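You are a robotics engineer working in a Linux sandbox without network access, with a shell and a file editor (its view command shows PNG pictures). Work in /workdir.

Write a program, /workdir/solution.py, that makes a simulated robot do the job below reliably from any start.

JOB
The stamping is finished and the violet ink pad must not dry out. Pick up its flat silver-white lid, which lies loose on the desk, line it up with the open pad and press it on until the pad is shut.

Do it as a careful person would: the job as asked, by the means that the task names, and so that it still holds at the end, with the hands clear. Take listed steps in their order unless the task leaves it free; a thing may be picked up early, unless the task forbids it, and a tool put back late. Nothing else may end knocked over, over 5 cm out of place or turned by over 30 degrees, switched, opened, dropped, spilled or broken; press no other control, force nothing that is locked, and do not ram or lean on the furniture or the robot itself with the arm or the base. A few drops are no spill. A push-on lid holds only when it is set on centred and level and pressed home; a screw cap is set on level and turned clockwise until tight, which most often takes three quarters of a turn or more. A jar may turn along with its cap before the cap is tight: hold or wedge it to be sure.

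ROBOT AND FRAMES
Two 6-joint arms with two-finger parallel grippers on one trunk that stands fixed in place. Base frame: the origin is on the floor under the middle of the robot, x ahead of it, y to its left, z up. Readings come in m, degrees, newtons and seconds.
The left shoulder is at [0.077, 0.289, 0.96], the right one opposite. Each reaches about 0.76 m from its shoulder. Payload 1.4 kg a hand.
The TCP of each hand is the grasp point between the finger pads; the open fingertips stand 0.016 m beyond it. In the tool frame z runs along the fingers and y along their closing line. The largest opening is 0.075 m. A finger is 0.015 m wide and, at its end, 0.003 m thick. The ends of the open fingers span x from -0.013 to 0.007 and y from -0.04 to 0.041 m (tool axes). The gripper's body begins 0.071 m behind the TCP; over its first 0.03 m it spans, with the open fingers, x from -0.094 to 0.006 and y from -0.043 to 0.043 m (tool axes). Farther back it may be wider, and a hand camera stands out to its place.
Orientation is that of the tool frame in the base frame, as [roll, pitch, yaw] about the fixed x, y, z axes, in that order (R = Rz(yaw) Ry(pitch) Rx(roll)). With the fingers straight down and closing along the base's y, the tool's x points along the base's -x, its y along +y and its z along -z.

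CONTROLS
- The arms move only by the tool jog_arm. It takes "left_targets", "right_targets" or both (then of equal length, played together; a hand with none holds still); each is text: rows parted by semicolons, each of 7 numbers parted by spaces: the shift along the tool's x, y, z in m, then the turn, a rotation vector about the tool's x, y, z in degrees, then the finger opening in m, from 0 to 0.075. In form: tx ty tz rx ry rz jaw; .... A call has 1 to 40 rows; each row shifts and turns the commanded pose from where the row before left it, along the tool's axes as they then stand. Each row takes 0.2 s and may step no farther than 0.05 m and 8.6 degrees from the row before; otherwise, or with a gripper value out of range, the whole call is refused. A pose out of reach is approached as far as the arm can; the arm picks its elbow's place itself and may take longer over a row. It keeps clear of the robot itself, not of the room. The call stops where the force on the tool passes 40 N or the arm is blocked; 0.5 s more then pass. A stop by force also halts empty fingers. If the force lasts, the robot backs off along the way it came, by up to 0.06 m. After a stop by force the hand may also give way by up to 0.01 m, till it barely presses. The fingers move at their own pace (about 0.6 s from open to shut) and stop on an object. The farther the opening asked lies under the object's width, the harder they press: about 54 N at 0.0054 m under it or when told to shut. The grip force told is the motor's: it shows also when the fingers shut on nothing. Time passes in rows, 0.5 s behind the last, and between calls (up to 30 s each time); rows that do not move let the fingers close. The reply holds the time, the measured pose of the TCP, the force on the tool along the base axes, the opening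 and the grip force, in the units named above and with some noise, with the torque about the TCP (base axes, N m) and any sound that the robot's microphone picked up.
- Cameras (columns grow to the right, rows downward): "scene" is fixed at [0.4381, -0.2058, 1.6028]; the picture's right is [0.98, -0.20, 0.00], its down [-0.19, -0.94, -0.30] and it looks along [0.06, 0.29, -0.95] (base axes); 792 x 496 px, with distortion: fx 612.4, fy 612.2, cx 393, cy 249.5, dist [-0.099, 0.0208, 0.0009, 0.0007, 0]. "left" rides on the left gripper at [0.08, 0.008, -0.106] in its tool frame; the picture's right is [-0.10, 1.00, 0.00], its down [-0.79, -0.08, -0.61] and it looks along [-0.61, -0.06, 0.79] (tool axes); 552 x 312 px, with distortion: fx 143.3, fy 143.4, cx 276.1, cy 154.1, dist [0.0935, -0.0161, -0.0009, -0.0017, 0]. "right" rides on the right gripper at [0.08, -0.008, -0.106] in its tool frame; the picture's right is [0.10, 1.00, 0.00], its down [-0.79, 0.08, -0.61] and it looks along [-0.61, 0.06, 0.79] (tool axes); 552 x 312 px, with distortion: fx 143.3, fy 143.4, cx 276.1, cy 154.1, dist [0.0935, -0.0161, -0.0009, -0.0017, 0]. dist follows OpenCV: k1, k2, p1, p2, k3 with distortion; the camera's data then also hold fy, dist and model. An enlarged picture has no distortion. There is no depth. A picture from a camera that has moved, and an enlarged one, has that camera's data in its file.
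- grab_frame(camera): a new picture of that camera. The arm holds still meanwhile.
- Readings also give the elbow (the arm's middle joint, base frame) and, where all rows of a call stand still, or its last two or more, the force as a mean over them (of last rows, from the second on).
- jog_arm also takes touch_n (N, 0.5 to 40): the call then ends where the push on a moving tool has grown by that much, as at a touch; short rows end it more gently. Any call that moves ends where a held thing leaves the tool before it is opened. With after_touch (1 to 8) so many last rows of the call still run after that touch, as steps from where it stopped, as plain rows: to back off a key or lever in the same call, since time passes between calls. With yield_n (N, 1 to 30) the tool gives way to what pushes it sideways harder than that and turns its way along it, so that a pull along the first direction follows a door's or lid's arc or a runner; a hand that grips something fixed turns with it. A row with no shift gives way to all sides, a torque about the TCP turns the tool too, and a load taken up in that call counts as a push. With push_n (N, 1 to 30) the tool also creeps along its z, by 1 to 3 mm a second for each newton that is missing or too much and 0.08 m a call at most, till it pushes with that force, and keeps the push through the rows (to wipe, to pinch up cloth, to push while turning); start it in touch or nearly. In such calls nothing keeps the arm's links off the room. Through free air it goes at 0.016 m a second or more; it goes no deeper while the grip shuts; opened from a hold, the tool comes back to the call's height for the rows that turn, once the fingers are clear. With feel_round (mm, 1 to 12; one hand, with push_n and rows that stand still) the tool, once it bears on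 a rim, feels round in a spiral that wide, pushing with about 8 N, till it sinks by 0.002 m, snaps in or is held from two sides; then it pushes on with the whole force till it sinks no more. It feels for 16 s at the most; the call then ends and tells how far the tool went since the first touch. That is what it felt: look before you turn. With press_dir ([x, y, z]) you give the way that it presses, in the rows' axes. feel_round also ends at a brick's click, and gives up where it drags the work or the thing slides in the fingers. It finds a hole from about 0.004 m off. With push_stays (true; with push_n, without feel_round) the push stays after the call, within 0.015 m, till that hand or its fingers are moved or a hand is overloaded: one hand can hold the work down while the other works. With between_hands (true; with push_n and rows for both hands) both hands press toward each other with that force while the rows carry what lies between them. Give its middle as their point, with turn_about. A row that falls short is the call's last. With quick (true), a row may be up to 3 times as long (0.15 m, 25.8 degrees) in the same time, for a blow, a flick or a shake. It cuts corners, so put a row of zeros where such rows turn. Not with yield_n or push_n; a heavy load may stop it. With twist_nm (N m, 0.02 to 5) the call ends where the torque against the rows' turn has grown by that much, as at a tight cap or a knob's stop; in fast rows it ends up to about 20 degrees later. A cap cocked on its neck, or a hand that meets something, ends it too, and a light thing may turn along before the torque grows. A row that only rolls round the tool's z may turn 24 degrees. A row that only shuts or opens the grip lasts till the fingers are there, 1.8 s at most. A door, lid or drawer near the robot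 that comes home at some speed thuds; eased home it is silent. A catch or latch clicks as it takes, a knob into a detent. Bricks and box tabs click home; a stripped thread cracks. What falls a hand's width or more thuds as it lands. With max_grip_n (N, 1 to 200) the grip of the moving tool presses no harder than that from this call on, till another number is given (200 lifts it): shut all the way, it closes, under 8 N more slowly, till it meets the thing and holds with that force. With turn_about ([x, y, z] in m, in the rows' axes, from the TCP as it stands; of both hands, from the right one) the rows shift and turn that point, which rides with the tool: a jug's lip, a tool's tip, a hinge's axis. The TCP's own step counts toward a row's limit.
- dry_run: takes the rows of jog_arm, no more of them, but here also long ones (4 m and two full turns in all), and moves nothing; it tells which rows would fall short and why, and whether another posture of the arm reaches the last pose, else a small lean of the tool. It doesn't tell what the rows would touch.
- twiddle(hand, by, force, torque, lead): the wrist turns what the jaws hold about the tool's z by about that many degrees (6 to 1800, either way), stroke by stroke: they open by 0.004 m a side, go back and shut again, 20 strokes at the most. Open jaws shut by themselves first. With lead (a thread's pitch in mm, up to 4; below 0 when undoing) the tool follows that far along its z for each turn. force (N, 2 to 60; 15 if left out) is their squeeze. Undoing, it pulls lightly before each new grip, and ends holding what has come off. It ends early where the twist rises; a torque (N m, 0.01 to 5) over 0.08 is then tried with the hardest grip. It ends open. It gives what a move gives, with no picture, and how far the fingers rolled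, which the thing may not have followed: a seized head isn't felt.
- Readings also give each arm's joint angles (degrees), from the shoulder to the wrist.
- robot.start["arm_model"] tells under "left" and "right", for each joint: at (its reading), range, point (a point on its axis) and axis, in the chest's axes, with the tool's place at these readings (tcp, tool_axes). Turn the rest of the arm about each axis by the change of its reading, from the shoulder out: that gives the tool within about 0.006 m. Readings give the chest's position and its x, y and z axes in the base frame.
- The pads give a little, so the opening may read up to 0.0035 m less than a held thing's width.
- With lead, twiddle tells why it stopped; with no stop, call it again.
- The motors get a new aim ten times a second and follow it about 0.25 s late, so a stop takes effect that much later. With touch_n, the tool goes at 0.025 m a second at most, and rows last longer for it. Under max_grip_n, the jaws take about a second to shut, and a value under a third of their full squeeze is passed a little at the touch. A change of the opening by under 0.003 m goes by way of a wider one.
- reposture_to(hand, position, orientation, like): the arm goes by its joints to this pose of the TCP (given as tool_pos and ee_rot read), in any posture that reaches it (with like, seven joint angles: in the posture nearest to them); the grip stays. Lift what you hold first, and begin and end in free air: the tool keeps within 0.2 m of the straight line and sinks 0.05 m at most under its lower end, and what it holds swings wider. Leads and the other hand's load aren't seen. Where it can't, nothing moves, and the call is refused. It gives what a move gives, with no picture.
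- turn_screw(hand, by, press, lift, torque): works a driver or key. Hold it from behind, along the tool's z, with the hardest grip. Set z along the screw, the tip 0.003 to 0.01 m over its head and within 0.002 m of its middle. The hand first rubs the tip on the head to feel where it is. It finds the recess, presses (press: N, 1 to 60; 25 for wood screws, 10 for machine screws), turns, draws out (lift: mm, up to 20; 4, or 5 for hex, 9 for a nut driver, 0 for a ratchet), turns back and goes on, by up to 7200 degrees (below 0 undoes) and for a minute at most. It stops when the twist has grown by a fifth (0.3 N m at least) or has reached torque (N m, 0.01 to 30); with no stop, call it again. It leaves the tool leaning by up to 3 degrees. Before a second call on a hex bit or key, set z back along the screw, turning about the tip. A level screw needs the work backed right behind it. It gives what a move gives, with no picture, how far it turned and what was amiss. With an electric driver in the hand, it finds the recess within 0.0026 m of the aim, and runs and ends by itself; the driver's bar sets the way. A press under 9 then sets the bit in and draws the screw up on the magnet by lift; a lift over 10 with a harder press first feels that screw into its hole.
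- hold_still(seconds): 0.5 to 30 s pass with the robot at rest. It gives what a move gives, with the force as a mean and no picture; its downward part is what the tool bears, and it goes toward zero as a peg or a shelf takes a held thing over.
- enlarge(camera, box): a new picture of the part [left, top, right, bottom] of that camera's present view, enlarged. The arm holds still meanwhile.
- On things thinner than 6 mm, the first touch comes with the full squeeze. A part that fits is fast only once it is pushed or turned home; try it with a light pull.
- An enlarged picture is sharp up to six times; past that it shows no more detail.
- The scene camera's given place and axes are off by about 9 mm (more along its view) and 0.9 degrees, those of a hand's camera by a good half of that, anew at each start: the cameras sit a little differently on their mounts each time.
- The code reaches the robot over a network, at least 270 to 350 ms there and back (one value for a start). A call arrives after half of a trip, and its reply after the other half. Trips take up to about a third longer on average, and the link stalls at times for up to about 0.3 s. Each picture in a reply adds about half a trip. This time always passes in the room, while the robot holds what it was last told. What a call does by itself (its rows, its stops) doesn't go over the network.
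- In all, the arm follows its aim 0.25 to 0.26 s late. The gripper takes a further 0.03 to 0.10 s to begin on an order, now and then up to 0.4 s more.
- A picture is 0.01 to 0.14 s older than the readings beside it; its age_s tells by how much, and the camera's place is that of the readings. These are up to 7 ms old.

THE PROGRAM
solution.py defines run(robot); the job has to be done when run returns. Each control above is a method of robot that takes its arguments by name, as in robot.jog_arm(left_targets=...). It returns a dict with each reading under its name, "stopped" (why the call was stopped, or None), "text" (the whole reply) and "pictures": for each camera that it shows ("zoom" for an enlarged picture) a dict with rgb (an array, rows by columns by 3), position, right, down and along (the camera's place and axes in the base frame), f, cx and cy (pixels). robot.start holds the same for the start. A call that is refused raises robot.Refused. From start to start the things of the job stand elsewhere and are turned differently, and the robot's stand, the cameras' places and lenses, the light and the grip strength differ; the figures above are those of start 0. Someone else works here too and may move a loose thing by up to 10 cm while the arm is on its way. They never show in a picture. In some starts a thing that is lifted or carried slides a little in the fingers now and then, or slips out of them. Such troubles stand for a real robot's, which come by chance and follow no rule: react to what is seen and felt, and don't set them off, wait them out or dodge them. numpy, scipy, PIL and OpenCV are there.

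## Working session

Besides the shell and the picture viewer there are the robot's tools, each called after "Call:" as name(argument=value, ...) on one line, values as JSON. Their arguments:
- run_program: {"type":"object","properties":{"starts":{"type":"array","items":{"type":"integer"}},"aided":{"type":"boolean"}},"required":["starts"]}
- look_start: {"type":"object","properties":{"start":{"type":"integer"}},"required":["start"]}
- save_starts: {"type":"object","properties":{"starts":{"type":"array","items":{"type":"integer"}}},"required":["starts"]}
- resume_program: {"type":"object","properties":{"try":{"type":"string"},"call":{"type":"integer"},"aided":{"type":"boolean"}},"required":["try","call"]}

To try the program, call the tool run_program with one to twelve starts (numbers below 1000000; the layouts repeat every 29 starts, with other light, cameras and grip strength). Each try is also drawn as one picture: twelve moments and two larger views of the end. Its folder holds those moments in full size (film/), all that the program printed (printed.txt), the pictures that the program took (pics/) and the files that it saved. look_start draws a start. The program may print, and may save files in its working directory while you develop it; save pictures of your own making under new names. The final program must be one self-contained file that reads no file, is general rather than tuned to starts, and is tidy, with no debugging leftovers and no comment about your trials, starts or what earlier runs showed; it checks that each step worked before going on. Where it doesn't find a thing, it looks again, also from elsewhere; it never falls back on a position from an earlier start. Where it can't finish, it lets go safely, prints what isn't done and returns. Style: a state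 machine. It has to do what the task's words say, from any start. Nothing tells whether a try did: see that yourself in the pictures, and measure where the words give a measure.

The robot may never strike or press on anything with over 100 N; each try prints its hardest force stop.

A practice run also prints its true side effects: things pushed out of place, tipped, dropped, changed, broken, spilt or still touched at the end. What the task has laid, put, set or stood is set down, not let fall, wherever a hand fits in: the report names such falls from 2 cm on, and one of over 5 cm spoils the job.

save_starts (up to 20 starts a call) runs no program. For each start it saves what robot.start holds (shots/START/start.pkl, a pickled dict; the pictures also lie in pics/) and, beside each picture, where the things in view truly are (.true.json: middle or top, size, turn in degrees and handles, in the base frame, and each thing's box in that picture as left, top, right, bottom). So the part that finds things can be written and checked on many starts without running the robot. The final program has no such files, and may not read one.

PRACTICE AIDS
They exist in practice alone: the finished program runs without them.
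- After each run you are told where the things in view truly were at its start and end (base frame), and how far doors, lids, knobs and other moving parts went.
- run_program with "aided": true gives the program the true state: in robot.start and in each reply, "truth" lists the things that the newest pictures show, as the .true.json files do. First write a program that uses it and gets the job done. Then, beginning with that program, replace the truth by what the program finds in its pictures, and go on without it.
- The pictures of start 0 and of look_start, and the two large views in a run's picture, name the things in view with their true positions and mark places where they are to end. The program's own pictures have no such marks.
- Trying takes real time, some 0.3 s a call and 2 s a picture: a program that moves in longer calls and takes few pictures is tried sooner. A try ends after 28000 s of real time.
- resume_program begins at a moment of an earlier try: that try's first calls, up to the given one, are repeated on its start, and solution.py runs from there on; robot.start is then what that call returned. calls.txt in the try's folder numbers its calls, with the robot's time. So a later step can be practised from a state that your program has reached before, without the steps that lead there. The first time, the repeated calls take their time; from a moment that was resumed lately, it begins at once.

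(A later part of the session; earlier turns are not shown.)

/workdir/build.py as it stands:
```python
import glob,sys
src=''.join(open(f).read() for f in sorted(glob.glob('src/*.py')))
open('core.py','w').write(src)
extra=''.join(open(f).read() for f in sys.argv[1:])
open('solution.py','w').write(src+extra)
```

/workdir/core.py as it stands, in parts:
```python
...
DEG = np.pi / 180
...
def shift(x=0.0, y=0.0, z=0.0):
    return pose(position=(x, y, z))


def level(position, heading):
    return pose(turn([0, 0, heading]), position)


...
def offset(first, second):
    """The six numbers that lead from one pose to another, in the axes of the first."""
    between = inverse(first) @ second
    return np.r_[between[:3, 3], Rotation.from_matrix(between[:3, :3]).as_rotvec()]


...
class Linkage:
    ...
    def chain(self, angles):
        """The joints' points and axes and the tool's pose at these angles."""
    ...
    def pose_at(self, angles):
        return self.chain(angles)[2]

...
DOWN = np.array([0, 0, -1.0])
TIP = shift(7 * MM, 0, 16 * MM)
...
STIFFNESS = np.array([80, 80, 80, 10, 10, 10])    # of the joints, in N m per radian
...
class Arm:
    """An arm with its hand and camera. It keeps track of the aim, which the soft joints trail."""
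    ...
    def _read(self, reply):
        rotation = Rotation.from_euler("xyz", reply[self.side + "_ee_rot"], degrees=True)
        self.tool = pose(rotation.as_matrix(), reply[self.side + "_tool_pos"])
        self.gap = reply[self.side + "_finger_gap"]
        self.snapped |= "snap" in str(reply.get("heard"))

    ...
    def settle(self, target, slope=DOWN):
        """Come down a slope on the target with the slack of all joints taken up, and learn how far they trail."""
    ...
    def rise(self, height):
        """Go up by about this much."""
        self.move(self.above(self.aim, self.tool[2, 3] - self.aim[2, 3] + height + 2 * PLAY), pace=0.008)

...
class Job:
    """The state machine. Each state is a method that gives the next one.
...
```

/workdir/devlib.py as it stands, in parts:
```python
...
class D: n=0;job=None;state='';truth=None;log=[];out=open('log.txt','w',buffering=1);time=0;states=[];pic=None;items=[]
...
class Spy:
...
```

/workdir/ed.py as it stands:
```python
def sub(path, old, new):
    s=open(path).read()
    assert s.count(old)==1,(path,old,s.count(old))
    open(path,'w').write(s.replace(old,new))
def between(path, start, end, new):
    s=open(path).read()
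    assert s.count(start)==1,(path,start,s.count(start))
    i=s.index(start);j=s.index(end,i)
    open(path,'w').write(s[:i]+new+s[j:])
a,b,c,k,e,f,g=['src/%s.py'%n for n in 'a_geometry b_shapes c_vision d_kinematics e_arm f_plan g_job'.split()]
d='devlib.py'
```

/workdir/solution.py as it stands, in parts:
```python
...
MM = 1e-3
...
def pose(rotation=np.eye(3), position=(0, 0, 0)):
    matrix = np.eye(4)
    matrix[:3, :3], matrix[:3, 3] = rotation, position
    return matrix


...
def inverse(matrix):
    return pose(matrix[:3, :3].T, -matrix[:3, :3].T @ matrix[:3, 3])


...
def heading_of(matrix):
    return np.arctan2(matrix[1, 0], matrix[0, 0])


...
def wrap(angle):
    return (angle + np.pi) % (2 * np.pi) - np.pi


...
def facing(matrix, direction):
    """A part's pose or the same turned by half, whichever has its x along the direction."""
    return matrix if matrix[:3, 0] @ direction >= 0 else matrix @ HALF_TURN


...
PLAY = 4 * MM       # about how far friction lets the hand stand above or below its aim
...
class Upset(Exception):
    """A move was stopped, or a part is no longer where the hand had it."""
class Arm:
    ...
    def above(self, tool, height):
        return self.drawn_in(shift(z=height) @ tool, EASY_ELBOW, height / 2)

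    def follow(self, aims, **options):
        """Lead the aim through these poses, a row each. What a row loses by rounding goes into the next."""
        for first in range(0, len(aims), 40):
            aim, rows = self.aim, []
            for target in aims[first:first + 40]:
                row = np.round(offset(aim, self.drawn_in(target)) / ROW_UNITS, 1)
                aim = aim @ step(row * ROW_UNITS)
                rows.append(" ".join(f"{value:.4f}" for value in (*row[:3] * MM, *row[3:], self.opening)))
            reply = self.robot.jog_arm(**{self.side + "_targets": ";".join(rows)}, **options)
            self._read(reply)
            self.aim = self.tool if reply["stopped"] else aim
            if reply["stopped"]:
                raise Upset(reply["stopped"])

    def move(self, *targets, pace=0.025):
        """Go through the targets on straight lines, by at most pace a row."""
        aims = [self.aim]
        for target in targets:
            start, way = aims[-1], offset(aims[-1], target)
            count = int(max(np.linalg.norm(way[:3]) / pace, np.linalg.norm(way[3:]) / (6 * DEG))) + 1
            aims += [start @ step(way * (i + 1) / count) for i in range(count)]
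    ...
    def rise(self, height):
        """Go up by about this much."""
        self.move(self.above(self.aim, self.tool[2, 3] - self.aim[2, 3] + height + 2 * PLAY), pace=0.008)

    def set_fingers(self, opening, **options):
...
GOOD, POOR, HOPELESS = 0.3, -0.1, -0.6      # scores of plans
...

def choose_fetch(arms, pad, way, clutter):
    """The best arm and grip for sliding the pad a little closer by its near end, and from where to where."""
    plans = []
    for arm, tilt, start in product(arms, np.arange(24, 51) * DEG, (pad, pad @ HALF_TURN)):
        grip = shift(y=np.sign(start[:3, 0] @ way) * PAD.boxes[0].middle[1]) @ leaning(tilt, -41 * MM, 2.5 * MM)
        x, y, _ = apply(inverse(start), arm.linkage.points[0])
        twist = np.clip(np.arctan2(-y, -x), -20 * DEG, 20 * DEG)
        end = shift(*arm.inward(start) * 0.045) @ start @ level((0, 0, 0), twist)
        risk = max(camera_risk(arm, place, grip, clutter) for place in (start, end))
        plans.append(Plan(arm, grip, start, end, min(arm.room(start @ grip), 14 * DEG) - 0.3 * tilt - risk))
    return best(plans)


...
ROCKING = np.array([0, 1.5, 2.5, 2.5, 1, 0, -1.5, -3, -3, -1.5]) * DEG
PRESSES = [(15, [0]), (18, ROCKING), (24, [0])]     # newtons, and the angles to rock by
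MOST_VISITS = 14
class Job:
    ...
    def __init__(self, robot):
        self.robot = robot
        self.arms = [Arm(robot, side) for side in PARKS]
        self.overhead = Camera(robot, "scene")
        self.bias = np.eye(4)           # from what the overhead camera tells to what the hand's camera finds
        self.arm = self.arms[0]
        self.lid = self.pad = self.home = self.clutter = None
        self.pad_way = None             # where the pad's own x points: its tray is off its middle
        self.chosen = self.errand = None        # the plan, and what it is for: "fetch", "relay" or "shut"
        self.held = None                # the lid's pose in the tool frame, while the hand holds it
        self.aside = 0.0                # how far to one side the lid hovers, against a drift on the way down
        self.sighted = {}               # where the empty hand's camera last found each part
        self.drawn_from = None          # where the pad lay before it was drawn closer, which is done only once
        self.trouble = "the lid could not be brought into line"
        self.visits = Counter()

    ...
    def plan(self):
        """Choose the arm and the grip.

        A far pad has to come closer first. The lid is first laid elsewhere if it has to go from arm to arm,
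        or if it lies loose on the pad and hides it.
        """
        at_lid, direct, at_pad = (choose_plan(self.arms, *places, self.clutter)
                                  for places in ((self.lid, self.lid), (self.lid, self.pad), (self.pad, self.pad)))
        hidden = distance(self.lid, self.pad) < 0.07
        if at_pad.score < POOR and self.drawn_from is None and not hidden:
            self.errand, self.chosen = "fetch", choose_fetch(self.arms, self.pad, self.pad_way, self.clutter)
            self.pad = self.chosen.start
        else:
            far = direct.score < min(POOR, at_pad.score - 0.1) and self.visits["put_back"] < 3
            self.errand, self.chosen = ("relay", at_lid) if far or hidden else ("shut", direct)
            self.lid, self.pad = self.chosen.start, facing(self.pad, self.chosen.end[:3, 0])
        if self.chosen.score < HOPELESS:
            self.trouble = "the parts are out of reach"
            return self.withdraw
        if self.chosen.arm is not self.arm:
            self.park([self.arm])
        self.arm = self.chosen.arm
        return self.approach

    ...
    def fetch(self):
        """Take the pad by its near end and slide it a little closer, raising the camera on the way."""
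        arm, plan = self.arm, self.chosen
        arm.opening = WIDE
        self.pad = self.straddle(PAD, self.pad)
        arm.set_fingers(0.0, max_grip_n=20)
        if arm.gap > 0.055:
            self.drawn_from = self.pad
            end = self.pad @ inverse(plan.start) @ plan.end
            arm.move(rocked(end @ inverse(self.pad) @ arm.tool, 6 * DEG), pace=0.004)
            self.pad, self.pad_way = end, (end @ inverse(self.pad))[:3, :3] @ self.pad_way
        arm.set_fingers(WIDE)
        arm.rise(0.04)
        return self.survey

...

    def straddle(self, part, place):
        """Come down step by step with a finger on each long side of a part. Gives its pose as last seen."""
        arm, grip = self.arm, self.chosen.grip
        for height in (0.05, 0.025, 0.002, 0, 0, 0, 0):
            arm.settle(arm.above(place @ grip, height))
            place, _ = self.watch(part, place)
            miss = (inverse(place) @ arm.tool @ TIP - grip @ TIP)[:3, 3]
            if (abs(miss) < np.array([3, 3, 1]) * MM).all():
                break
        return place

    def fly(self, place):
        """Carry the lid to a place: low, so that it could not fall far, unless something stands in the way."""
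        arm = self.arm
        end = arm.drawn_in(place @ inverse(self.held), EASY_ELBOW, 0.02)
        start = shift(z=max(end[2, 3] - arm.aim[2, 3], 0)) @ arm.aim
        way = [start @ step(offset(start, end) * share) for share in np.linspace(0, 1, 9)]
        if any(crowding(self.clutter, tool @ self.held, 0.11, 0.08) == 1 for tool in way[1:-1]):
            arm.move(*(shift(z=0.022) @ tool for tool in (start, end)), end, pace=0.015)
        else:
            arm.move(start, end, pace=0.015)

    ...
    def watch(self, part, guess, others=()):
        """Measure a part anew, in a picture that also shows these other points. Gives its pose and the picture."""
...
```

Call:
resume_program(try="045_start0", call=78, aided=true)

```text
start 0: the program ran to its end; ended at 180 s after 10 calls; force stops 0; side effects: violet pad lid is still touched; picture: runs/047_start0/film.png
truly, at the start (base frame, m): violet ink pad middle [0.657, -0.058, 0.766], turned 33.0 degrees; lid of the violet ink pad middle [0.53, 0.03, 0.766], turned -90.0 degrees; teal smile stamp middle [0.553, -0.173, 0.782], turned -90.0 degrees; pink wink stamp middle [0.588, -0.165, 0.782], turned -50.0 degrees; half stamped sheet middle [0.573, -0.291, 0.76], its own corners [[0.413, -0.205, 0.76], [0.439, -0.414, 0.76], [0.734, -0.377, 0.76], [0.708, -0.169, 0.761]], 100% lying open; cream heart stamp middle [0.621, -0.159, 0.782], turned -100.0 degrees; cover of the cream stamp middle [0.621, -0.159, 0.763], turned -100.0 degrees
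truly, at the end (base frame, m): violet ink pad middle [0.624, -0.038, 0.766], turned 52.0 degrees; lid of the violet ink pad middle [0.635, -0.045, 0.806], turned -128.0 degrees; cream heart stamp middle [0.621, -0.159, 0.782], turned -100.0 degrees; cover of the cream stamp middle [0.621, -0.159, 0.763], turned -100.0 degrees; pink wink stamp middle [0.588, -0.165, 0.782], turned -50.0 degrees; cover of the pink stamp middle [0.588, -0.165, 0.763], turned -50.0 degrees; teal smile stamp middle [0.553, -0.173, 0.782], turned -90.0 degrees; cover of the teal stamp middle [0.553, -0.173, 0.763], turned -90.0 degrees; half stamped sheet middle [0.573, -0.291, 0.76], its own corners [[0.413, -0.205, 0.76], [0.439, -0.414, 0.76], [0.734, -0.377, 0.76], [0.708, -0.169, 0.761]], 100% lying open
 tool [ 594.3  -15.2  795.1 -179.5   39.6  142. ] dq [-0.  -2.6  1.3 -3.5  0.1 -0.1]
time: 166.1
left_tool_pos: [0.6036, -0.0194, 0.8096]
left_ee_rot: [179.7, 43.2, 141.6]
left_force: [-0.9, 1.1, -0.8]
left_moment: [-0.05, -0.02, 0.02]
left_finger_gap: 0.0584
left_grip_force: 54.1
left_joint angles: [29.3, 63.1, 0.0, 55.4, 18.6, 84.0, -6.7]
left_elbow: [0.2832, 0.175, 1.0801]
right_tool_pos: [0.1968, -0.2792, 0.9953]
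right_ee_rot: [180.0, 0.0, -175.3]
right_force: [-0.4, 0.7, 0.8]
right_moment: [0.0, 0.02, -0.02]
right_finger_gap: 0.075
right_grip_force: 0.1
right_joint angles: [7.7, -19.6, 0.0, 117.3, 82.3, 90.0, 3.0]
right_elbow: [-0.0082, -0.309, 1.209]
chest position: [0.0001, -0.0002, 0.9601]
chest axes: [[1.0, 0.0, 0.0], [0.0, 1.0, 0.0], [0.0, 0.0, 1.0]]
stops so far: 1
repos aim [606.6 -21.2 822.4 179.3  44.4 141.2] tool [603.6 -19.4 809.6 179.7  43.2 141.6] dq [ 0.  -1.1 -0.3  0.1 -0.  -0.1]
time: 167.2
left_tool_pos: [0.6038, -0.0192, 0.8099]
left_ee_rot: [179.7, 43.2, 141.6]
left_force: [3.9, -3.4, -1.3]
left_moment: [0.01, 0.0, 0.0]
left_finger_gap: 0.0584
left_grip_force: 54.2
left_joint angles: [29.3, 63.0, 0.0, 55.5, 18.6, 84.1, -6.7]
left_elbow: [0.2832, 0.175, 1.0801]
right_tool_pos: [0.1968, -0.2792, 0.9953]
right_ee_rot: [180.0, 0.0, -175.3]
right_force: [-0.4, -0.5, 0.1]
right_moment: [0.02, 0.01, -0.02]
right_finger_gap: 0.075
right_grip_force: 0.0
right_joint angles: [7.7, -19.6, 0.0, 117.3, 82.3, 90.0, 3.0]
right_elbow: [-0.0082, -0.309, 1.209]
chest position: [0.0001, -0.0002, 0.9601]
chest axes: [[1.0, 0.0, 0.0], [0.0, 1.0, 0.0], [0.0, 0.0, 1.0]]
stops so far: 1
repos aim [606.6 -21.2 822.4 179.3  44.4 141.2] tool [603.8 -19.2 809.9 179.7  43.2 141.6] dq [ 0.  -1.1 -0.2  0.   0.  -0.1]
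rise aim [606.6 -21.3 837.9 179.3  44.4 141.2] tool [603.1 -18.3 820.8 179.8  42.9 141.6] dq [ 0.1 -1.3 -0.7  0.4  0.1 -0. ]
[-0.1  0.4  0.1 -0.1 -0.1 -0. ]
settle aim [606.7 -21.2 817.9 179.3  44.4 141.2] tool [607.6 -22.2 824.8 179.   44.9 141.1] dq [-0.1  0.6  0.1 -0.2 -0.2 -0.1]
[-0.1  0.7 -0.  -0.2 -0.4 -0.2]
settle aim [606.1 -20.6 813.8 179.4  44.1 141.2] tool [606.4 -21.9 822.4 179.1  44.6 141.4] dq [-0.2  0.9 -0.1 -0.3 -0.5 -0.3]
[-0.1  0.9 -0.4  0.1 -0.3 -0.3]
settle aim [606.2 -20.2 811.2 179.6  44.  141.2] tool [606.5 -21.4 819.5 179.4  44.7 141.3] dq [-0.1  1.1 -0.6  0.2 -0.3 -0.3]
[-0.2  0.8  0.2 -0.3 -0.4 -0.2]
settle aim [606.2 -20.1 810.2 179.5  43.8 141.1] tool [608.3 -22.  819.9 179.   44.5 141. ] dq [-0.2  0.6  0.6 -0.5 -0.5 -0.2]
```

```bash
cd /workdir && cat > probe6.py <<'EOF'

np.set_printoptions(precision=1,suppress=True,linewidth=200)
def six(T): return np.r_[T[:3,3]*1e3,Rotation.from_matrix(T[:3,:3]).as_euler('xyz',degrees=True)].round(1)
def run(robot):
    st=dict(robot.start)
    st['pictures']={n:robot.grab_frame(camera=n)['pictures'][n] for n in ['left']}
    robot.start=st
    arm=Arm(robot,'left'); arm.opening=0.0
    def show(t): print(t,'aim',six(arm.aim),'tool',six(arm.tool),'dq',(arm.angles(arm.aim)-arm.angles(arm.tool))/DEG)
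    show('stop')
    angles=arm.angles(arm.aim);points,axes,_=arm.linkage.chain(angles)
    for force in (15,18,21,24):
        lead=np.cross(axes,(arm.tool@TIP)[:3,3]-points)@DOWN*force/STIFFNESS
        print(force,lead/DEG,np.linalg.norm((arm.linkage.pose_at(angles+lead)-arm.aim)[:3,3])*1e3, np.linalg.norm(offset(arm.linkage.pose_at(angles+lead),arm.aim)[3:])/DEG)
    r=robot.reposture_to(hand='left',position=arm.aim[:3,3].tolist(),orientation=Rotation.from_matrix(arm.aim[:3,:3]).as_euler('xyz',degrees=True).tolist(),like=st['left_joint angles'])
    arm._read(r); show('repos'); print(r['stopped'],r['time'],r['left_force'],r.get('heard'))
    arm.rise(0.02); show('rise')
    t=shift(z=0.01)@arm.aim
    for i in range(3):
        arm.settle(t); print(arm.trail/DEG); show('settle')
EOF
python3 build.py probe6.py
```

```text
(no output)
```

Call:
resume_program(try="045_start0", call=78, aided=true)

```text
start 0: the program ran to its end; ended at 174 s after 6 calls; force stops 0; side effects: violet pad lid is still touched; picture: runs/048_start0/film.png
truly, at the start (base frame, m): violet ink pad middle [0.657, -0.058, 0.766], turned 33.0 degrees; lid of the violet ink pad middle [0.53, 0.03, 0.766], turned -90.0 degrees; teal smile stamp middle [0.553, -0.173, 0.782], turned -90.0 degrees; pink wink stamp middle [0.588, -0.165, 0.782], turned -50.0 degrees; half stamped sheet middle [0.573, -0.291, 0.76], its own corners [[0.413, -0.205, 0.76], [0.439, -0.414, 0.76], [0.734, -0.377, 0.76], [0.708, -0.169, 0.761]], 100% lying open; cream heart stamp middle [0.621, -0.159, 0.782], turned -100.0 degrees; cover of the cream stamp middle [0.621, -0.159, 0.763], turned -100.0 degrees
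truly, at the end (base frame, m): violet ink pad middle [0.632, -0.042, 0.766], turned 52.0 degrees; lid of the violet ink pad middle [0.634, -0.044, 0.816], turned -128.0 degrees; cream heart stamp middle [0.621, -0.159, 0.782], turned -100.0 degrees; pink wink stamp middle [0.588, -0.165, 0.782], turned -50.0 degrees; cover of the cream stamp middle [0.621, -0.159, 0.763], turned -100.0 degrees; cover of the pink stamp middle [0.588, -0.165, 0.763], turned -50.0 degrees; teal smile stamp middle [0.553, -0.173, 0.782], turned -90.0 degrees; cover of the teal stamp middle [0.553, -0.173, 0.763], turned -90.0 degrees; half stamped sheet middle [0.573, -0.291, 0.76], its own corners [[0.413, -0.205, 0.76], [0.439, -0.414, 0.76], [0.734, -0.377, 0.76], [0.708, -0.169, 0.761]], 100% lying open
stop aim [606.7 -21.2 791.9 179.3  44.4 141.2] tool [606.7 -21.2 791.9 179.3  44.4 141.2] dq [0. 0. 0. 0. 0. 0.]
15 [ 0.   6.7  4.1 12.2  0.8  0. ] 145.77912702885405 22.952889058863992
18 [ 0.   8.   4.9 14.6  1.   0. ] 173.2652005302133 27.542907748047586
21 [ 0.   9.3  5.7 17.   1.1  0. ] 200.10099659845542 32.1328567149559
24 [ 0.  10.7  6.6 19.5  1.3  0. ] 226.24832759380072 36.72272663423708
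repos aim [606.7 -21.2 791.9 179.3  44.4 141.2] tool [605.4 -20.5 791.7 179.3  44.  141.2] dq [-0.   0.1 -0.  -0.5 -0.1  0. ]
None 163.3 [-5.7, 1.9, 0.4] None
rise aim [606.7 -21.2 819.8 179.3  44.4 141.2] tool [601.6 -18.6 803.4 179.6  42.8 141.4] dq [-0.  -1.1 -0.9  0.3 -0.   0. ]
[-0.2  0.3  0.4 -0.4 -0.3 -0.1]
settle aim [606.8 -21.1 829.8 179.3  44.4 141.2] tool [607.3 -23.3 838.  178.9  44.8 141.2] dq [-0.3  0.5  0.7 -0.7 -0.5 -0.2]
[-0.2  0.5  0.5 -0.7 -0.5 -0.2]
settle aim [606.3 -19.9 824.8 179.5  44.2 141.2] tool [606.4 -22.  833.9 179.   44.5 141.1] dq [-0.3  0.7  0.6 -0.9 -0.6 -0.2]
[-0.2  0.5  0.7 -0.8 -0.4 -0.2]
settle aim [606.5 -19.4 822.4 179.7  44.1 141.2] tool [607.4 -20.5 830.6 179.4  44.4 141.3] dq [-0.1  0.5  0.7 -0.9 -0.4 -0.2]
```

```bash
cd /workdir && cp -r src mine/src_048 && cat > t60.py <<'EOF'
from ed import *
sub(e,'''            self._read(reply)
            self.aim = self.tool if reply["stopped"] else aim
            if reply["stopped"]:
                raise Upset(reply["stopped"])
''','''            self._read(reply)
            self.aim = self.tool if reply["stopped"] else aim
            if reply["stopped"]:
                self._stay(reply)
                raise Upset(reply["stopped"])

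    def _stay(self, reply):
        """Put the aim where the tool stands. A stop leaves it somewhere near, and no reading tells where."""
        position, orientation, like = (reply[f"{self.side}_{name}"] for name in ("tool_pos", "ee_rot", "joint angles"))
        self._read(self.robot.reposture_to(hand=self.side, position=position, orientation=orientation, like=like))
''')
sub(e,'''        """Go up by about this much."""
        self.move(self.above(self.aim, self.tool[2, 3] - self.aim[2, 3] + height + 2 * PLAY), pace=0.008)
''','''        """Go up by about this much. If the tool stays behind, the aim goes on by what is missing."""
        goal = self.tool[2, 3] + height
        self.move(self.above(self.aim, goal + 2 * PLAY - self.aim[2, 3]), pace=0.008)
        if self.tool[2, 3] < goal - PLAY:
            self.move(self.above(self.aim, goal - self.tool[2, 3]), pace=0.008)
''')
sub(g,'PRESSES = [(15, [0]), (18, ROCKING), (24, [0])]     #','PRESSES = [(15, [0]), (18, ROCKING)]    #')
sub(g,'# where the pad lay before it was drawn closer, which is done only once','# where the pad lay before it was first drawn closer')
sub(g,'''        if at_pad.score < POOR and self.drawn_from is None and not hidden:
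            self.errand, self.chosen = "fetch", choose_fetch(self.arms, self.pad, self.pad_way, self.clutter)
''','''        if at_pad.score < POOR and self.visits["fetch"] < 4 and not hidden:
            first = self.pad if self.drawn_from is None else self.drawn_from
            self.errand, self.chosen = "fetch", choose_fetch(self.arms, self.pad, self.pad_way, first, self.clutter)
''')
sub(g,'''            self.drawn_from = self.pad
''','''            self.drawn_from = self.pad if self.drawn_from is None else self.drawn_from
''')
sub(f,'''def choose_fetch(arms, pad, way, clutter):
    """The best arm and grip for sliding the pad a little closer by its near end, and from where to where."""
''','''def choose_fetch(arms, pad, way, first, clutter):
    """The best arm and grip for sliding the pad a little closer by its near end, and from where to where.

    The pad is also turned toward the shoulder, but only a little from how it first lay.
    """
''')
sub(f,'''        twist = np.clip(np.arctan2(-y, -x), -20 * DEG, 20 * DEG)
''','''        back = wrap(heading_of(facing(first, start[:3, 0])) - heading_of(start))
        twist = np.clip(np.arctan2(-y, -x), back - 20 * DEG, back + 20 * DEG)
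''')
between(g,'    def straddle(self, part, place):','    def fly(','''    def straddle(self, part, place):
        """Come down with a finger on each long side of a part, beside it only once in line. Gives its last pose."""
        arm, grip, heights = self.arm, self.chosen.grip, [0.05, 0.025, 0.002]
        for _ in range(10):
            height = heights.pop(0) if heights else 0
            arm.settle(arm.above(place @ grip, height))
            place, _ = self.watch(part, place)
            reached = inverse(place) @ arm.tool @ TIP
            if (abs(reached - grip @ TIP)[:3, 3] < np.array([3, 3, 1]) * MM).all():
                break
            if height < 0.03 and abs(reached - inverse(place) @ arm.above(place @ grip, height) @ TIP)[1, 3] > 4 * MM:
                heights = [0.025, 0.002]
        return place

''')
EOF
python3 t60.py && python3 build.py && awk 'length>120' solution.py; python3 -m pyflakes solution.py; grep -h -A12 "^GRASP\|^FETCH" runs/03[01]*/log.txt runs/027*/log.txt | grep " tip " | sed 's/.*tip \[\([^]]*\)\].*/\1/' | awk '$3>18 && $3<42 {print ($2<0?-$2:$2)}' | sort -n | awk '{a[NR]=$1} END{print NR, a[int(NR*.5)], a[int(NR*.9)], a[NR-3],a[NR-2], a[NR-1], a[NR]}'
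```

```text
68 1.4 2.9 3.3 4.0 5.0 6.8
python3.13: No module named pyflakes
```

```bash
cd /workdir && cat > probe7.py <<'EOF'

_align=Job.align
def align(self):
    global PRESSES
    if self.visits['seat']==0:
        self.aside=3.5*MM*(1 if int(abs(self.robot.start['right_tool_pos'][0])*1e4)%2 else -1); PRESSES=[(15,[0]),(30,[0])]
    else:
        PRESSES=[(15,[0]),(18,ROCKING)]
    return _align(self)
Job.align=align
EOF
python3 build.py devlib.py probe7.py
```

```text
(no output)
```

Call:
run_program(starts=[0,29,145,7,17,25,38,44], aided=true)

```text
start 0: the program ran to its end; ended at 179 s after 90 calls; force stops 0; side effects: none; picture: runs/049_start0/film.png
truly, at the start (base frame, m): violet ink pad middle [0.657, -0.058, 0.766], turned 33.0 degrees; lid of the violet ink pad middle [0.53, 0.03, 0.766], turned -90.0 degrees; teal smile stamp middle [0.553, -0.173, 0.782], turned -90.0 degrees; pink wink stamp middle [0.588, -0.165, 0.782], turned -50.0 degrees; half stamped sheet middle [0.573, -0.291, 0.76], its own corners [[0.413, -0.205, 0.76], [0.439, -0.414, 0.76], [0.734, -0.377, 0.76], [0.708, -0.169, 0.761]], 100% lying open; cream heart stamp middle [0.621, -0.159, 0.782], turned -100.0 degrees; cover of the cream stamp middle [0.621, -0.159, 0.763], turned -100.0 degrees
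truly, at the end (base frame, m): violet ink pad middle [0.63, -0.037, 0.766], turned 52.0 degrees; teal smile stamp middle [0.553, -0.173, 0.782], turned -90.0 degrees; cover of the teal stamp middle [0.553, -0.173, 0.763], turned -90.0 degrees; half stamped sheet middle [0.573, -0.291, 0.76], its own corners [[0.413, -0.205, 0.76], [0.439, -0.414, 0.76], [0.734, -0.377, 0.76], [0.708, -0.169, 0.761]], 100% lying open
The pad is shut.
SP (fetch left t50 a-41 h-38 s-0.49) approach plan (fetch left t49 a-41 h-38 s-0.01) approach fetch SP (shut left t42 a-30 h-38 s0.08) AG CAS <snap> restore release withdraw t=179

start 29: the program ran to its end; ended at 279 s after 137 calls; force stops 0; side effects: none; picture: runs/049_start29/film.png
truly, at the start (base frame, m): violet ink pad middle [0.657, -0.058, 0.766], turned 33.0 degrees; teal smile stamp middle [0.553, -0.173, 0.782], turned -90.0 degrees; lid of the violet ink pad middle [0.53, 0.03, 0.766], turned -90.0 degrees; cover of the teal stamp middle [0.553, -0.173, 0.763], turned -90.0 degrees; pink wink stamp middle [0.588, -0.165, 0.782], turned -50.0 degrees; cover of the pink stamp middle [0.588, -0.165, 0.763], turned -50.0 degrees; half stamped sheet middle [0.573, -0.291, 0.76], its own corners [[0.413, -0.205, 0.76], [0.439, -0.414, 0.76], [0.734, -0.377, 0.76], [0.708, -0.169, 0.761]], 100% lying open; cream heart stamp middle [0.621, -0.159, 0.782], turned -100.0 degrees; cover of the cream stamp middle [0.621, -0.159, 0.763], turned -100.0 degrees
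truly, at the end (base frame, m): violet ink pad middle [0.634, -0.045, 0.766], turned 52.0 degrees; teal smile stamp middle [0.553, -0.173, 0.782], turned -90.0 degrees; cover of the teal stamp middle [0.553, -0.173, 0.763], turned -90.0 degrees; half stamped sheet middle [0.573, -0.291, 0.76], its own corners [[0.413, -0.205, 0.76], [0.439, -0.414, 0.76], [0.734, -0.377, 0.76], [0.708, -0.169, 0.761]], 100% lying open
The pad is shut.
SP (fetch left t50 a-41 h-39 s-0.13) approach plan (fetch left t49 a-41 h-37 s-0.01) approach fetch SP (shut left t42 a-30 h-38 s0.04) AG CAS <stop:stopped in row 14 (left hand): the arm was blocked; the comm> <stopped in row 14 (left hand):> recover put_back SP (shut left t42 a-30 h-38 s-0.04) AG CAS <snap> restore release withdraw t=278

start 145: the program ran to its end; ended at 283 s after 144 calls; force stops 0; side effects: none; picture: runs/049_start145/film.png
truly, at the start (base frame, m): violet ink pad middle [0.657, -0.058, 0.766], turned 33.0 degrees; lid of the violet ink pad middle [0.53, 0.03, 0.766], turned -90.0 degrees; teal smile stamp middle [0.553, -0.173, 0.782], turned -90.0 degrees; cover of the teal stamp middle [0.553, -0.173, 0.763], turned -90.0 degrees; pink wink stamp middle [0.588, -0.165, 0.782], turned -50.0 degrees; cover of the pink stamp middle [0.588, -0.165, 0.763], turned -50.0 degrees; cream heart stamp middle [0.621, -0.159, 0.782], turned -100.0 degrees; cover of the cream stamp middle [0.621, -0.159, 0.763], turned -100.0 degrees; half stamped sheet middle [0.573, -0.291, 0.76], its own corners [[0.413, -0.205, 0.76], [0.439, -0.414, 0.76], [0.734, -0.377, 0.76], [0.708, -0.169, 0.761]], 100% lying open
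truly, at the end (base frame, m): violet ink pad middle [0.635, -0.048, 0.766], turned 51.0 degrees; teal smile stamp middle [0.553, -0.173, 0.782], turned -90.0 degrees; cover of the teal stamp middle [0.553, -0.173, 0.763], turned -90.0 degrees; half stamped sheet middle [0.573, -0.291, 0.76], its own corners [[0.413, -0.205, 0.76], [0.439, -0.414, 0.76], [0.734, -0.377, 0.76], [0.708, -0.169, 0.761]], 100% lying open
The pad is shut.
SP (fetch left t45 a-41 h-38 s0.01) approach plan (fetch left t49 a-41 h-37 s-0.01) approach fetch SP (shut left t42 a-30 h-38 s0.05) AG CAS <stop:stopped in row 14 (left hand): the arm was blocked; the comm> <stopped in row 14 (left hand):> recover put_back SP (shut left t42 a-30 h-39 s-0.10) AG CAS <snap> restore release withdraw t=283

start 7: the program ran to its end; ended at 212 s after 105 calls; force stops 0; side effects: none; picture: runs/049_start7/film.png
truly, at the start (base frame, m): violet ink pad middle [0.418, -0.048, 0.766], turned 28.0 degrees; teal smile stamp middle [0.503, -0.123, 0.782], turned -90.0 degrees; pink wink stamp middle [0.538, -0.115, 0.782], turned -50.0 degrees; lid of the violet ink pad middle [0.48, 0.08, 0.766], turned -90.0 degrees; cream heart stamp middle [0.571, -0.109, 0.782], turned -100.0 degrees; half stamped sheet middle [0.523, -0.241, 0.76], its own corners [[0.363, -0.155, 0.76], [0.389, -0.364, 0.76], [0.684, -0.327, 0.76], [0.658, -0.119, 0.761]], 100% lying open
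truly, at the end (base frame, m): violet ink pad middle [0.424, -0.056, 0.766], turned 28.0 degrees; lid of the violet ink pad middle [0.427, -0.055, 0.77], turned -152.0 degrees; half stamped sheet middle [0.523, -0.241, 0.76], its own corners [[0.363, -0.155, 0.76], [0.389, -0.364, 0.76], [0.684, -0.327, 0.76], [0.658, -0.119, 0.761]], 100% lying open; teal smile stamp middle [0.503, -0.123, 0.782], turned -90.0 degrees; cover of the teal stamp middle [0.503, -0.123, 0.763], turned -90.0 degrees; pink wink stamp middle [0.538, -0.115, 0.782], turned -50.0 degrees; cover of the pink stamp middle [0.538, -0.115, 0.763], turned -50.0 degrees
The pad is shut.
SP (shut left t30 a-5 h-62 s0.44) AG CAS <stop:stopped in row 14 (left hand): the arm was blocked; the comm> <stopped in row 14 (left hand):> recover put_back SP (shut left t30 a-5 h-62 s0.44) AG CAS <snap> release withdraw t=212

start 17: the program ran to its end; ended at 281 s after 142 calls; force stops 0; side effects: none; picture: runs/049_start17/film.png
truly, at the start (base frame, m): violet ink pad middle [0.595, -0.026, 0.766], turned -88.0 degrees; lid of the violet ink pad middle [0.48, 0.08, 0.766], turned -90.0 degrees; teal smile stamp middle [0.503, -0.123, 0.782], turned -90.0 degrees; cover of the teal stamp middle [0.503, -0.123, 0.763], turned -90.0 degrees; pink wink stamp middle [0.538, -0.115, 0.782], turned -50.0 degrees; cover of the pink stamp middle [0.538, -0.115, 0.763], turned -50.0 degrees; half stamped sheet middle [0.523, -0.241, 0.76], its own corners [[0.363, -0.155, 0.76], [0.389, -0.364, 0.76], [0.684, -0.327, 0.76], [0.658, -0.119, 0.761]], 100% lying open; cream heart stamp middle [0.571, -0.109, 0.782], turned -100.0 degrees; cover of the cream stamp middle [0.571,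 -0.109, 0.763], turned -100.0 degrees
truly, at the end (base frame, m): violet ink pad middle [0.608, -0.019, 0.766], turned -86.0 degrees; half stamped sheet middle [0.523, -0.241, 0.76], its own corners [[0.363, -0.155, 0.76], [0.389, -0.364, 0.76], [0.684, -0.327, 0.76], [0.658, -0.119, 0.761]], 100% lying open; teal smile stamp middle [0.503, -0.123, 0.782], turned -90.0 degrees; cover of the teal stamp middle [0.503, -0.123, 0.763], turned -90.0 degrees; pink wink stamp middle [0.538, -0.115, 0.782], turned -50.0 degrees; cover of the pink stamp middle [0.538, -0.115, 0.763], turned -50.0 degrees
The pad is shut.
SP (shut right t39 a-5 h2 s0.40) AG CAS <stop:stopped in row 16 (right hand): the arm was blocked; the com> <stopped in row 16 (right hand)> recover put_back SP (shut right t42 a-18 h3 s0.29) AG CAS CAS <snap> release withdraw t=281

start 25: the program ran to its end; ended at 103 s after 53 calls; force stops 0; side effects: none; picture: runs/049_start25/film.png
truly, at the start (base frame, m): violet ink pad middle [0.539, -0.027, 0.766], turned -117.0 degrees; lid of the violet ink pad middle [0.53, 0.08, 0.766], turned -90.0 degrees; teal smile stamp middle [0.553, -0.123, 0.782], turned -90.0 degrees; cover of the teal stamp middle [0.553, -0.123, 0.763], turned -90.0 degrees; pink wink stamp middle [0.588, -0.115, 0.782], turned -50.0 degrees; cover of the pink stamp middle [0.588, -0.115, 0.763], turned -50.0 degrees; half stamped sheet middle [0.573, -0.241, 0.76], its own corners [[0.413, -0.155, 0.76], [0.439, -0.364, 0.76], [0.734, -0.327, 0.76], [0.708, -0.119, 0.761]], 100% lying open; cream heart stamp middle [0.621, -0.109, 0.782], turned -100.0 degrees
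truly, at the end (base frame, m): violet ink pad middle [0.541, -0.03, 0.766], turned -117.0 degrees; teal smile stamp middle [0.553, -0.123, 0.782], turned -90.0 degrees; half stamped sheet middle [0.573, -0.241, 0.76], its own corners [[0.413, -0.155, 0.76], [0.439, -0.364, 0.76], [0.734, -0.327, 0.76], [0.708, -0.119, 0.761]], 100% lying open
The pad is shut.
SP (shut left t33 a-5 h-27 s0.43) AG CAS <snap> release withdraw t=102

start 38: the program ran to its end; ended at 109 s after 53 calls; force stops 0; side effects: none; picture: runs/049_start38/film.png
truly, at the start (base frame, m): violet ink pad middle [0.491, 0.008, 0.766], turned 49.0 degrees; lid of the violet ink pad middle [0.53, 0.13, 0.766], turned -90.0 degrees; teal smile stamp middle [0.553, -0.073, 0.782], turned -90.0 degrees; cover of the teal stamp middle [0.553, -0.073, 0.763], turned -90.0 degrees; pink wink stamp middle [0.588, -0.065, 0.782], turned -50.0 degrees; cover of the pink stamp middle [0.588, -0.065, 0.763], turned -50.0 degrees; half stamped sheet middle [0.573, -0.191, 0.76], its own corners [[0.413, -0.105, 0.76], [0.439, -0.314, 0.76], [0.734, -0.277, 0.76], [0.708, -0.069, 0.761]], 100% lying open; cream heart stamp middle [0.621, -0.059, 0.782], turned -100.0 degrees; cover of the cream stamp middle [0.621, -0.059, 0.763], turned -100.0 degrees
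truly, at the end (base frame, m): violet ink pad middle [0.494, 0.005, 0.766], turned 48.0 degrees; lid of the violet ink pad middle [0.496, 0.007, 0.77], turned -131.0 degrees
The pad is shut.
SP (shut left t30 a-5 h-40 s0.45) AG CAS <snap> release withdraw t=109

start 44: the program ran to its end; ended at 204 s after 97 calls; force stops 0; side effects: none; picture: runs/049_start44/film.png
truly, at the start (base frame, m): violet ink pad middle [0.436, -0.056, 0.766], turned -13.0 degrees; lid of the violet ink pad middle [0.48, 0.08, 0.766], turned -90.0 degrees; teal smile stamp middle [0.503, -0.123, 0.782], turned -90.0 degrees; cover of the teal stamp middle [0.503, -0.123, 0.763], turned -90.0 degrees; pink wink stamp middle [0.538, -0.115, 0.782], turned -50.0 degrees; cover of the pink stamp middle [0.538, -0.115, 0.763], turned -50.0 degrees; half stamped sheet middle [0.523, -0.241, 0.76], its own corners [[0.363, -0.155, 0.76], [0.389, -0.364, 0.76], [0.684, -0.327, 0.76], [0.658, -0.119, 0.761]], 100% lying open; cream heart stamp middle [0.571, -0.109, 0.782], turned -100.0 degrees; cover of the cream stamp middle [0.571, -0.109, 0.763], turned -100.0 degrees
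truly, at the end (base frame, m): violet ink pad middle [0.43, -0.056, 0.766], turned -13.0 degrees; lid of the violet ink pad middle [0.432, -0.056, 0.77], turned 167.0 degrees; half stamped sheet middle [0.523, -0.241, 0.76], its own corners [[0.363, -0.155, 0.76], [0.389, -0.364, 0.76], [0.684, -0.327, 0.76], [0.658, -0.119, 0.761]], 100% lying open; teal smile stamp middle [0.503, -0.123, 0.782], turned -90.0 degrees; cover of the teal stamp middle [0.503, -0.123, 0.763], turned -90.0 degrees; pink wink stamp middle [0.538, -0.115, 0.782], turned -50.0 degrees; cover of the pink stamp middle [0.538, -0.115, 0.763], turned -50.0 degrees
The pad is shut.
SP (shut left t36 a-5 h-104 s0.39) AG CAS CAS <snap> release withdraw t=204
```

```bash
cd /workdir && cat > probe8.py <<'EOF'

def run(robot):
    st=dict(robot.start)
    st['pictures']={n:robot.grab_frame(camera=n)['pictures'][n] for n in ['left','right','scene']}
    robot.start=st
    D.job=Job(Spy(robot))
    for arm in D.job.arms: arm._stay(st)
    D.job.drawn_from=level((0.6616,-0.0581,0.7572),-57.1*DEG)
    D.job.visits['fetch']=1
    try: D.job.run()
    finally: print(' '.join(D.states).replace('carry align seat','CAS').replace('approach grasp','AG').replace('survey plan','SP'),'t=%.0f'%D.time)
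EOF
python3 build.py devlib.py probe8.py; tail -2 runs/045_start29/calls.txt
```

```text
75 153.0 s jog_arm
76 154.1 s jog_arm
```

Call:
resume_program(try="045_start29", call=76, aided=true)

```text
start 29: the program ran to its end; ended at 322 s after 87 calls; force stops 0; side effects: none; picture: runs/050_start29/film.png
truly, at the start (base frame, m): violet ink pad middle [0.657, -0.058, 0.766], turned 33.0 degrees; teal smile stamp middle [0.553, -0.173, 0.782], turned -90.0 degrees; lid of the violet ink pad middle [0.53, 0.03, 0.766], turned -90.0 degrees; cover of the teal stamp middle [0.553, -0.173, 0.763], turned -90.0 degrees; pink wink stamp middle [0.588, -0.165, 0.782], turned -50.0 degrees; cover of the pink stamp middle [0.588, -0.165, 0.763], turned -50.0 degrees; half stamped sheet middle [0.573, -0.291, 0.76], its own corners [[0.413, -0.205, 0.76], [0.439, -0.414, 0.76], [0.734, -0.377, 0.76], [0.708, -0.169, 0.761]], 100% lying open; cream heart stamp middle [0.621, -0.159, 0.782], turned -100.0 degrees; cover of the cream stamp middle [0.621, -0.159, 0.763], turned -100.0 degrees
truly, at the end (base frame, m): violet ink pad middle [0.661, -0.032, 0.766], turned 53.0 degrees; teal smile stamp middle [0.553, -0.173, 0.782], turned -90.0 degrees; cover of the teal stamp middle [0.553, -0.173, 0.763], turned -90.0 degrees; half stamped sheet middle [0.573, -0.291, 0.76], its own corners [[0.413, -0.205, 0.76], [0.439, -0.414, 0.76], [0.734, -0.377, 0.76], [0.708, -0.169, 0.761]], 100% lying open
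The pad is shut.
SP (fetch left t47 a-41 h-37 s-0.01) approach plan (fetch left t45 a-41 h-37 s0.01) approach fetch SP (shut left t42 a-30 h-38 s0.00) AG CAS <snap> restore release withdraw t=322
```

```bash
cd /workdir && python3 build.py devlib.py
```

```text
(no output)
```

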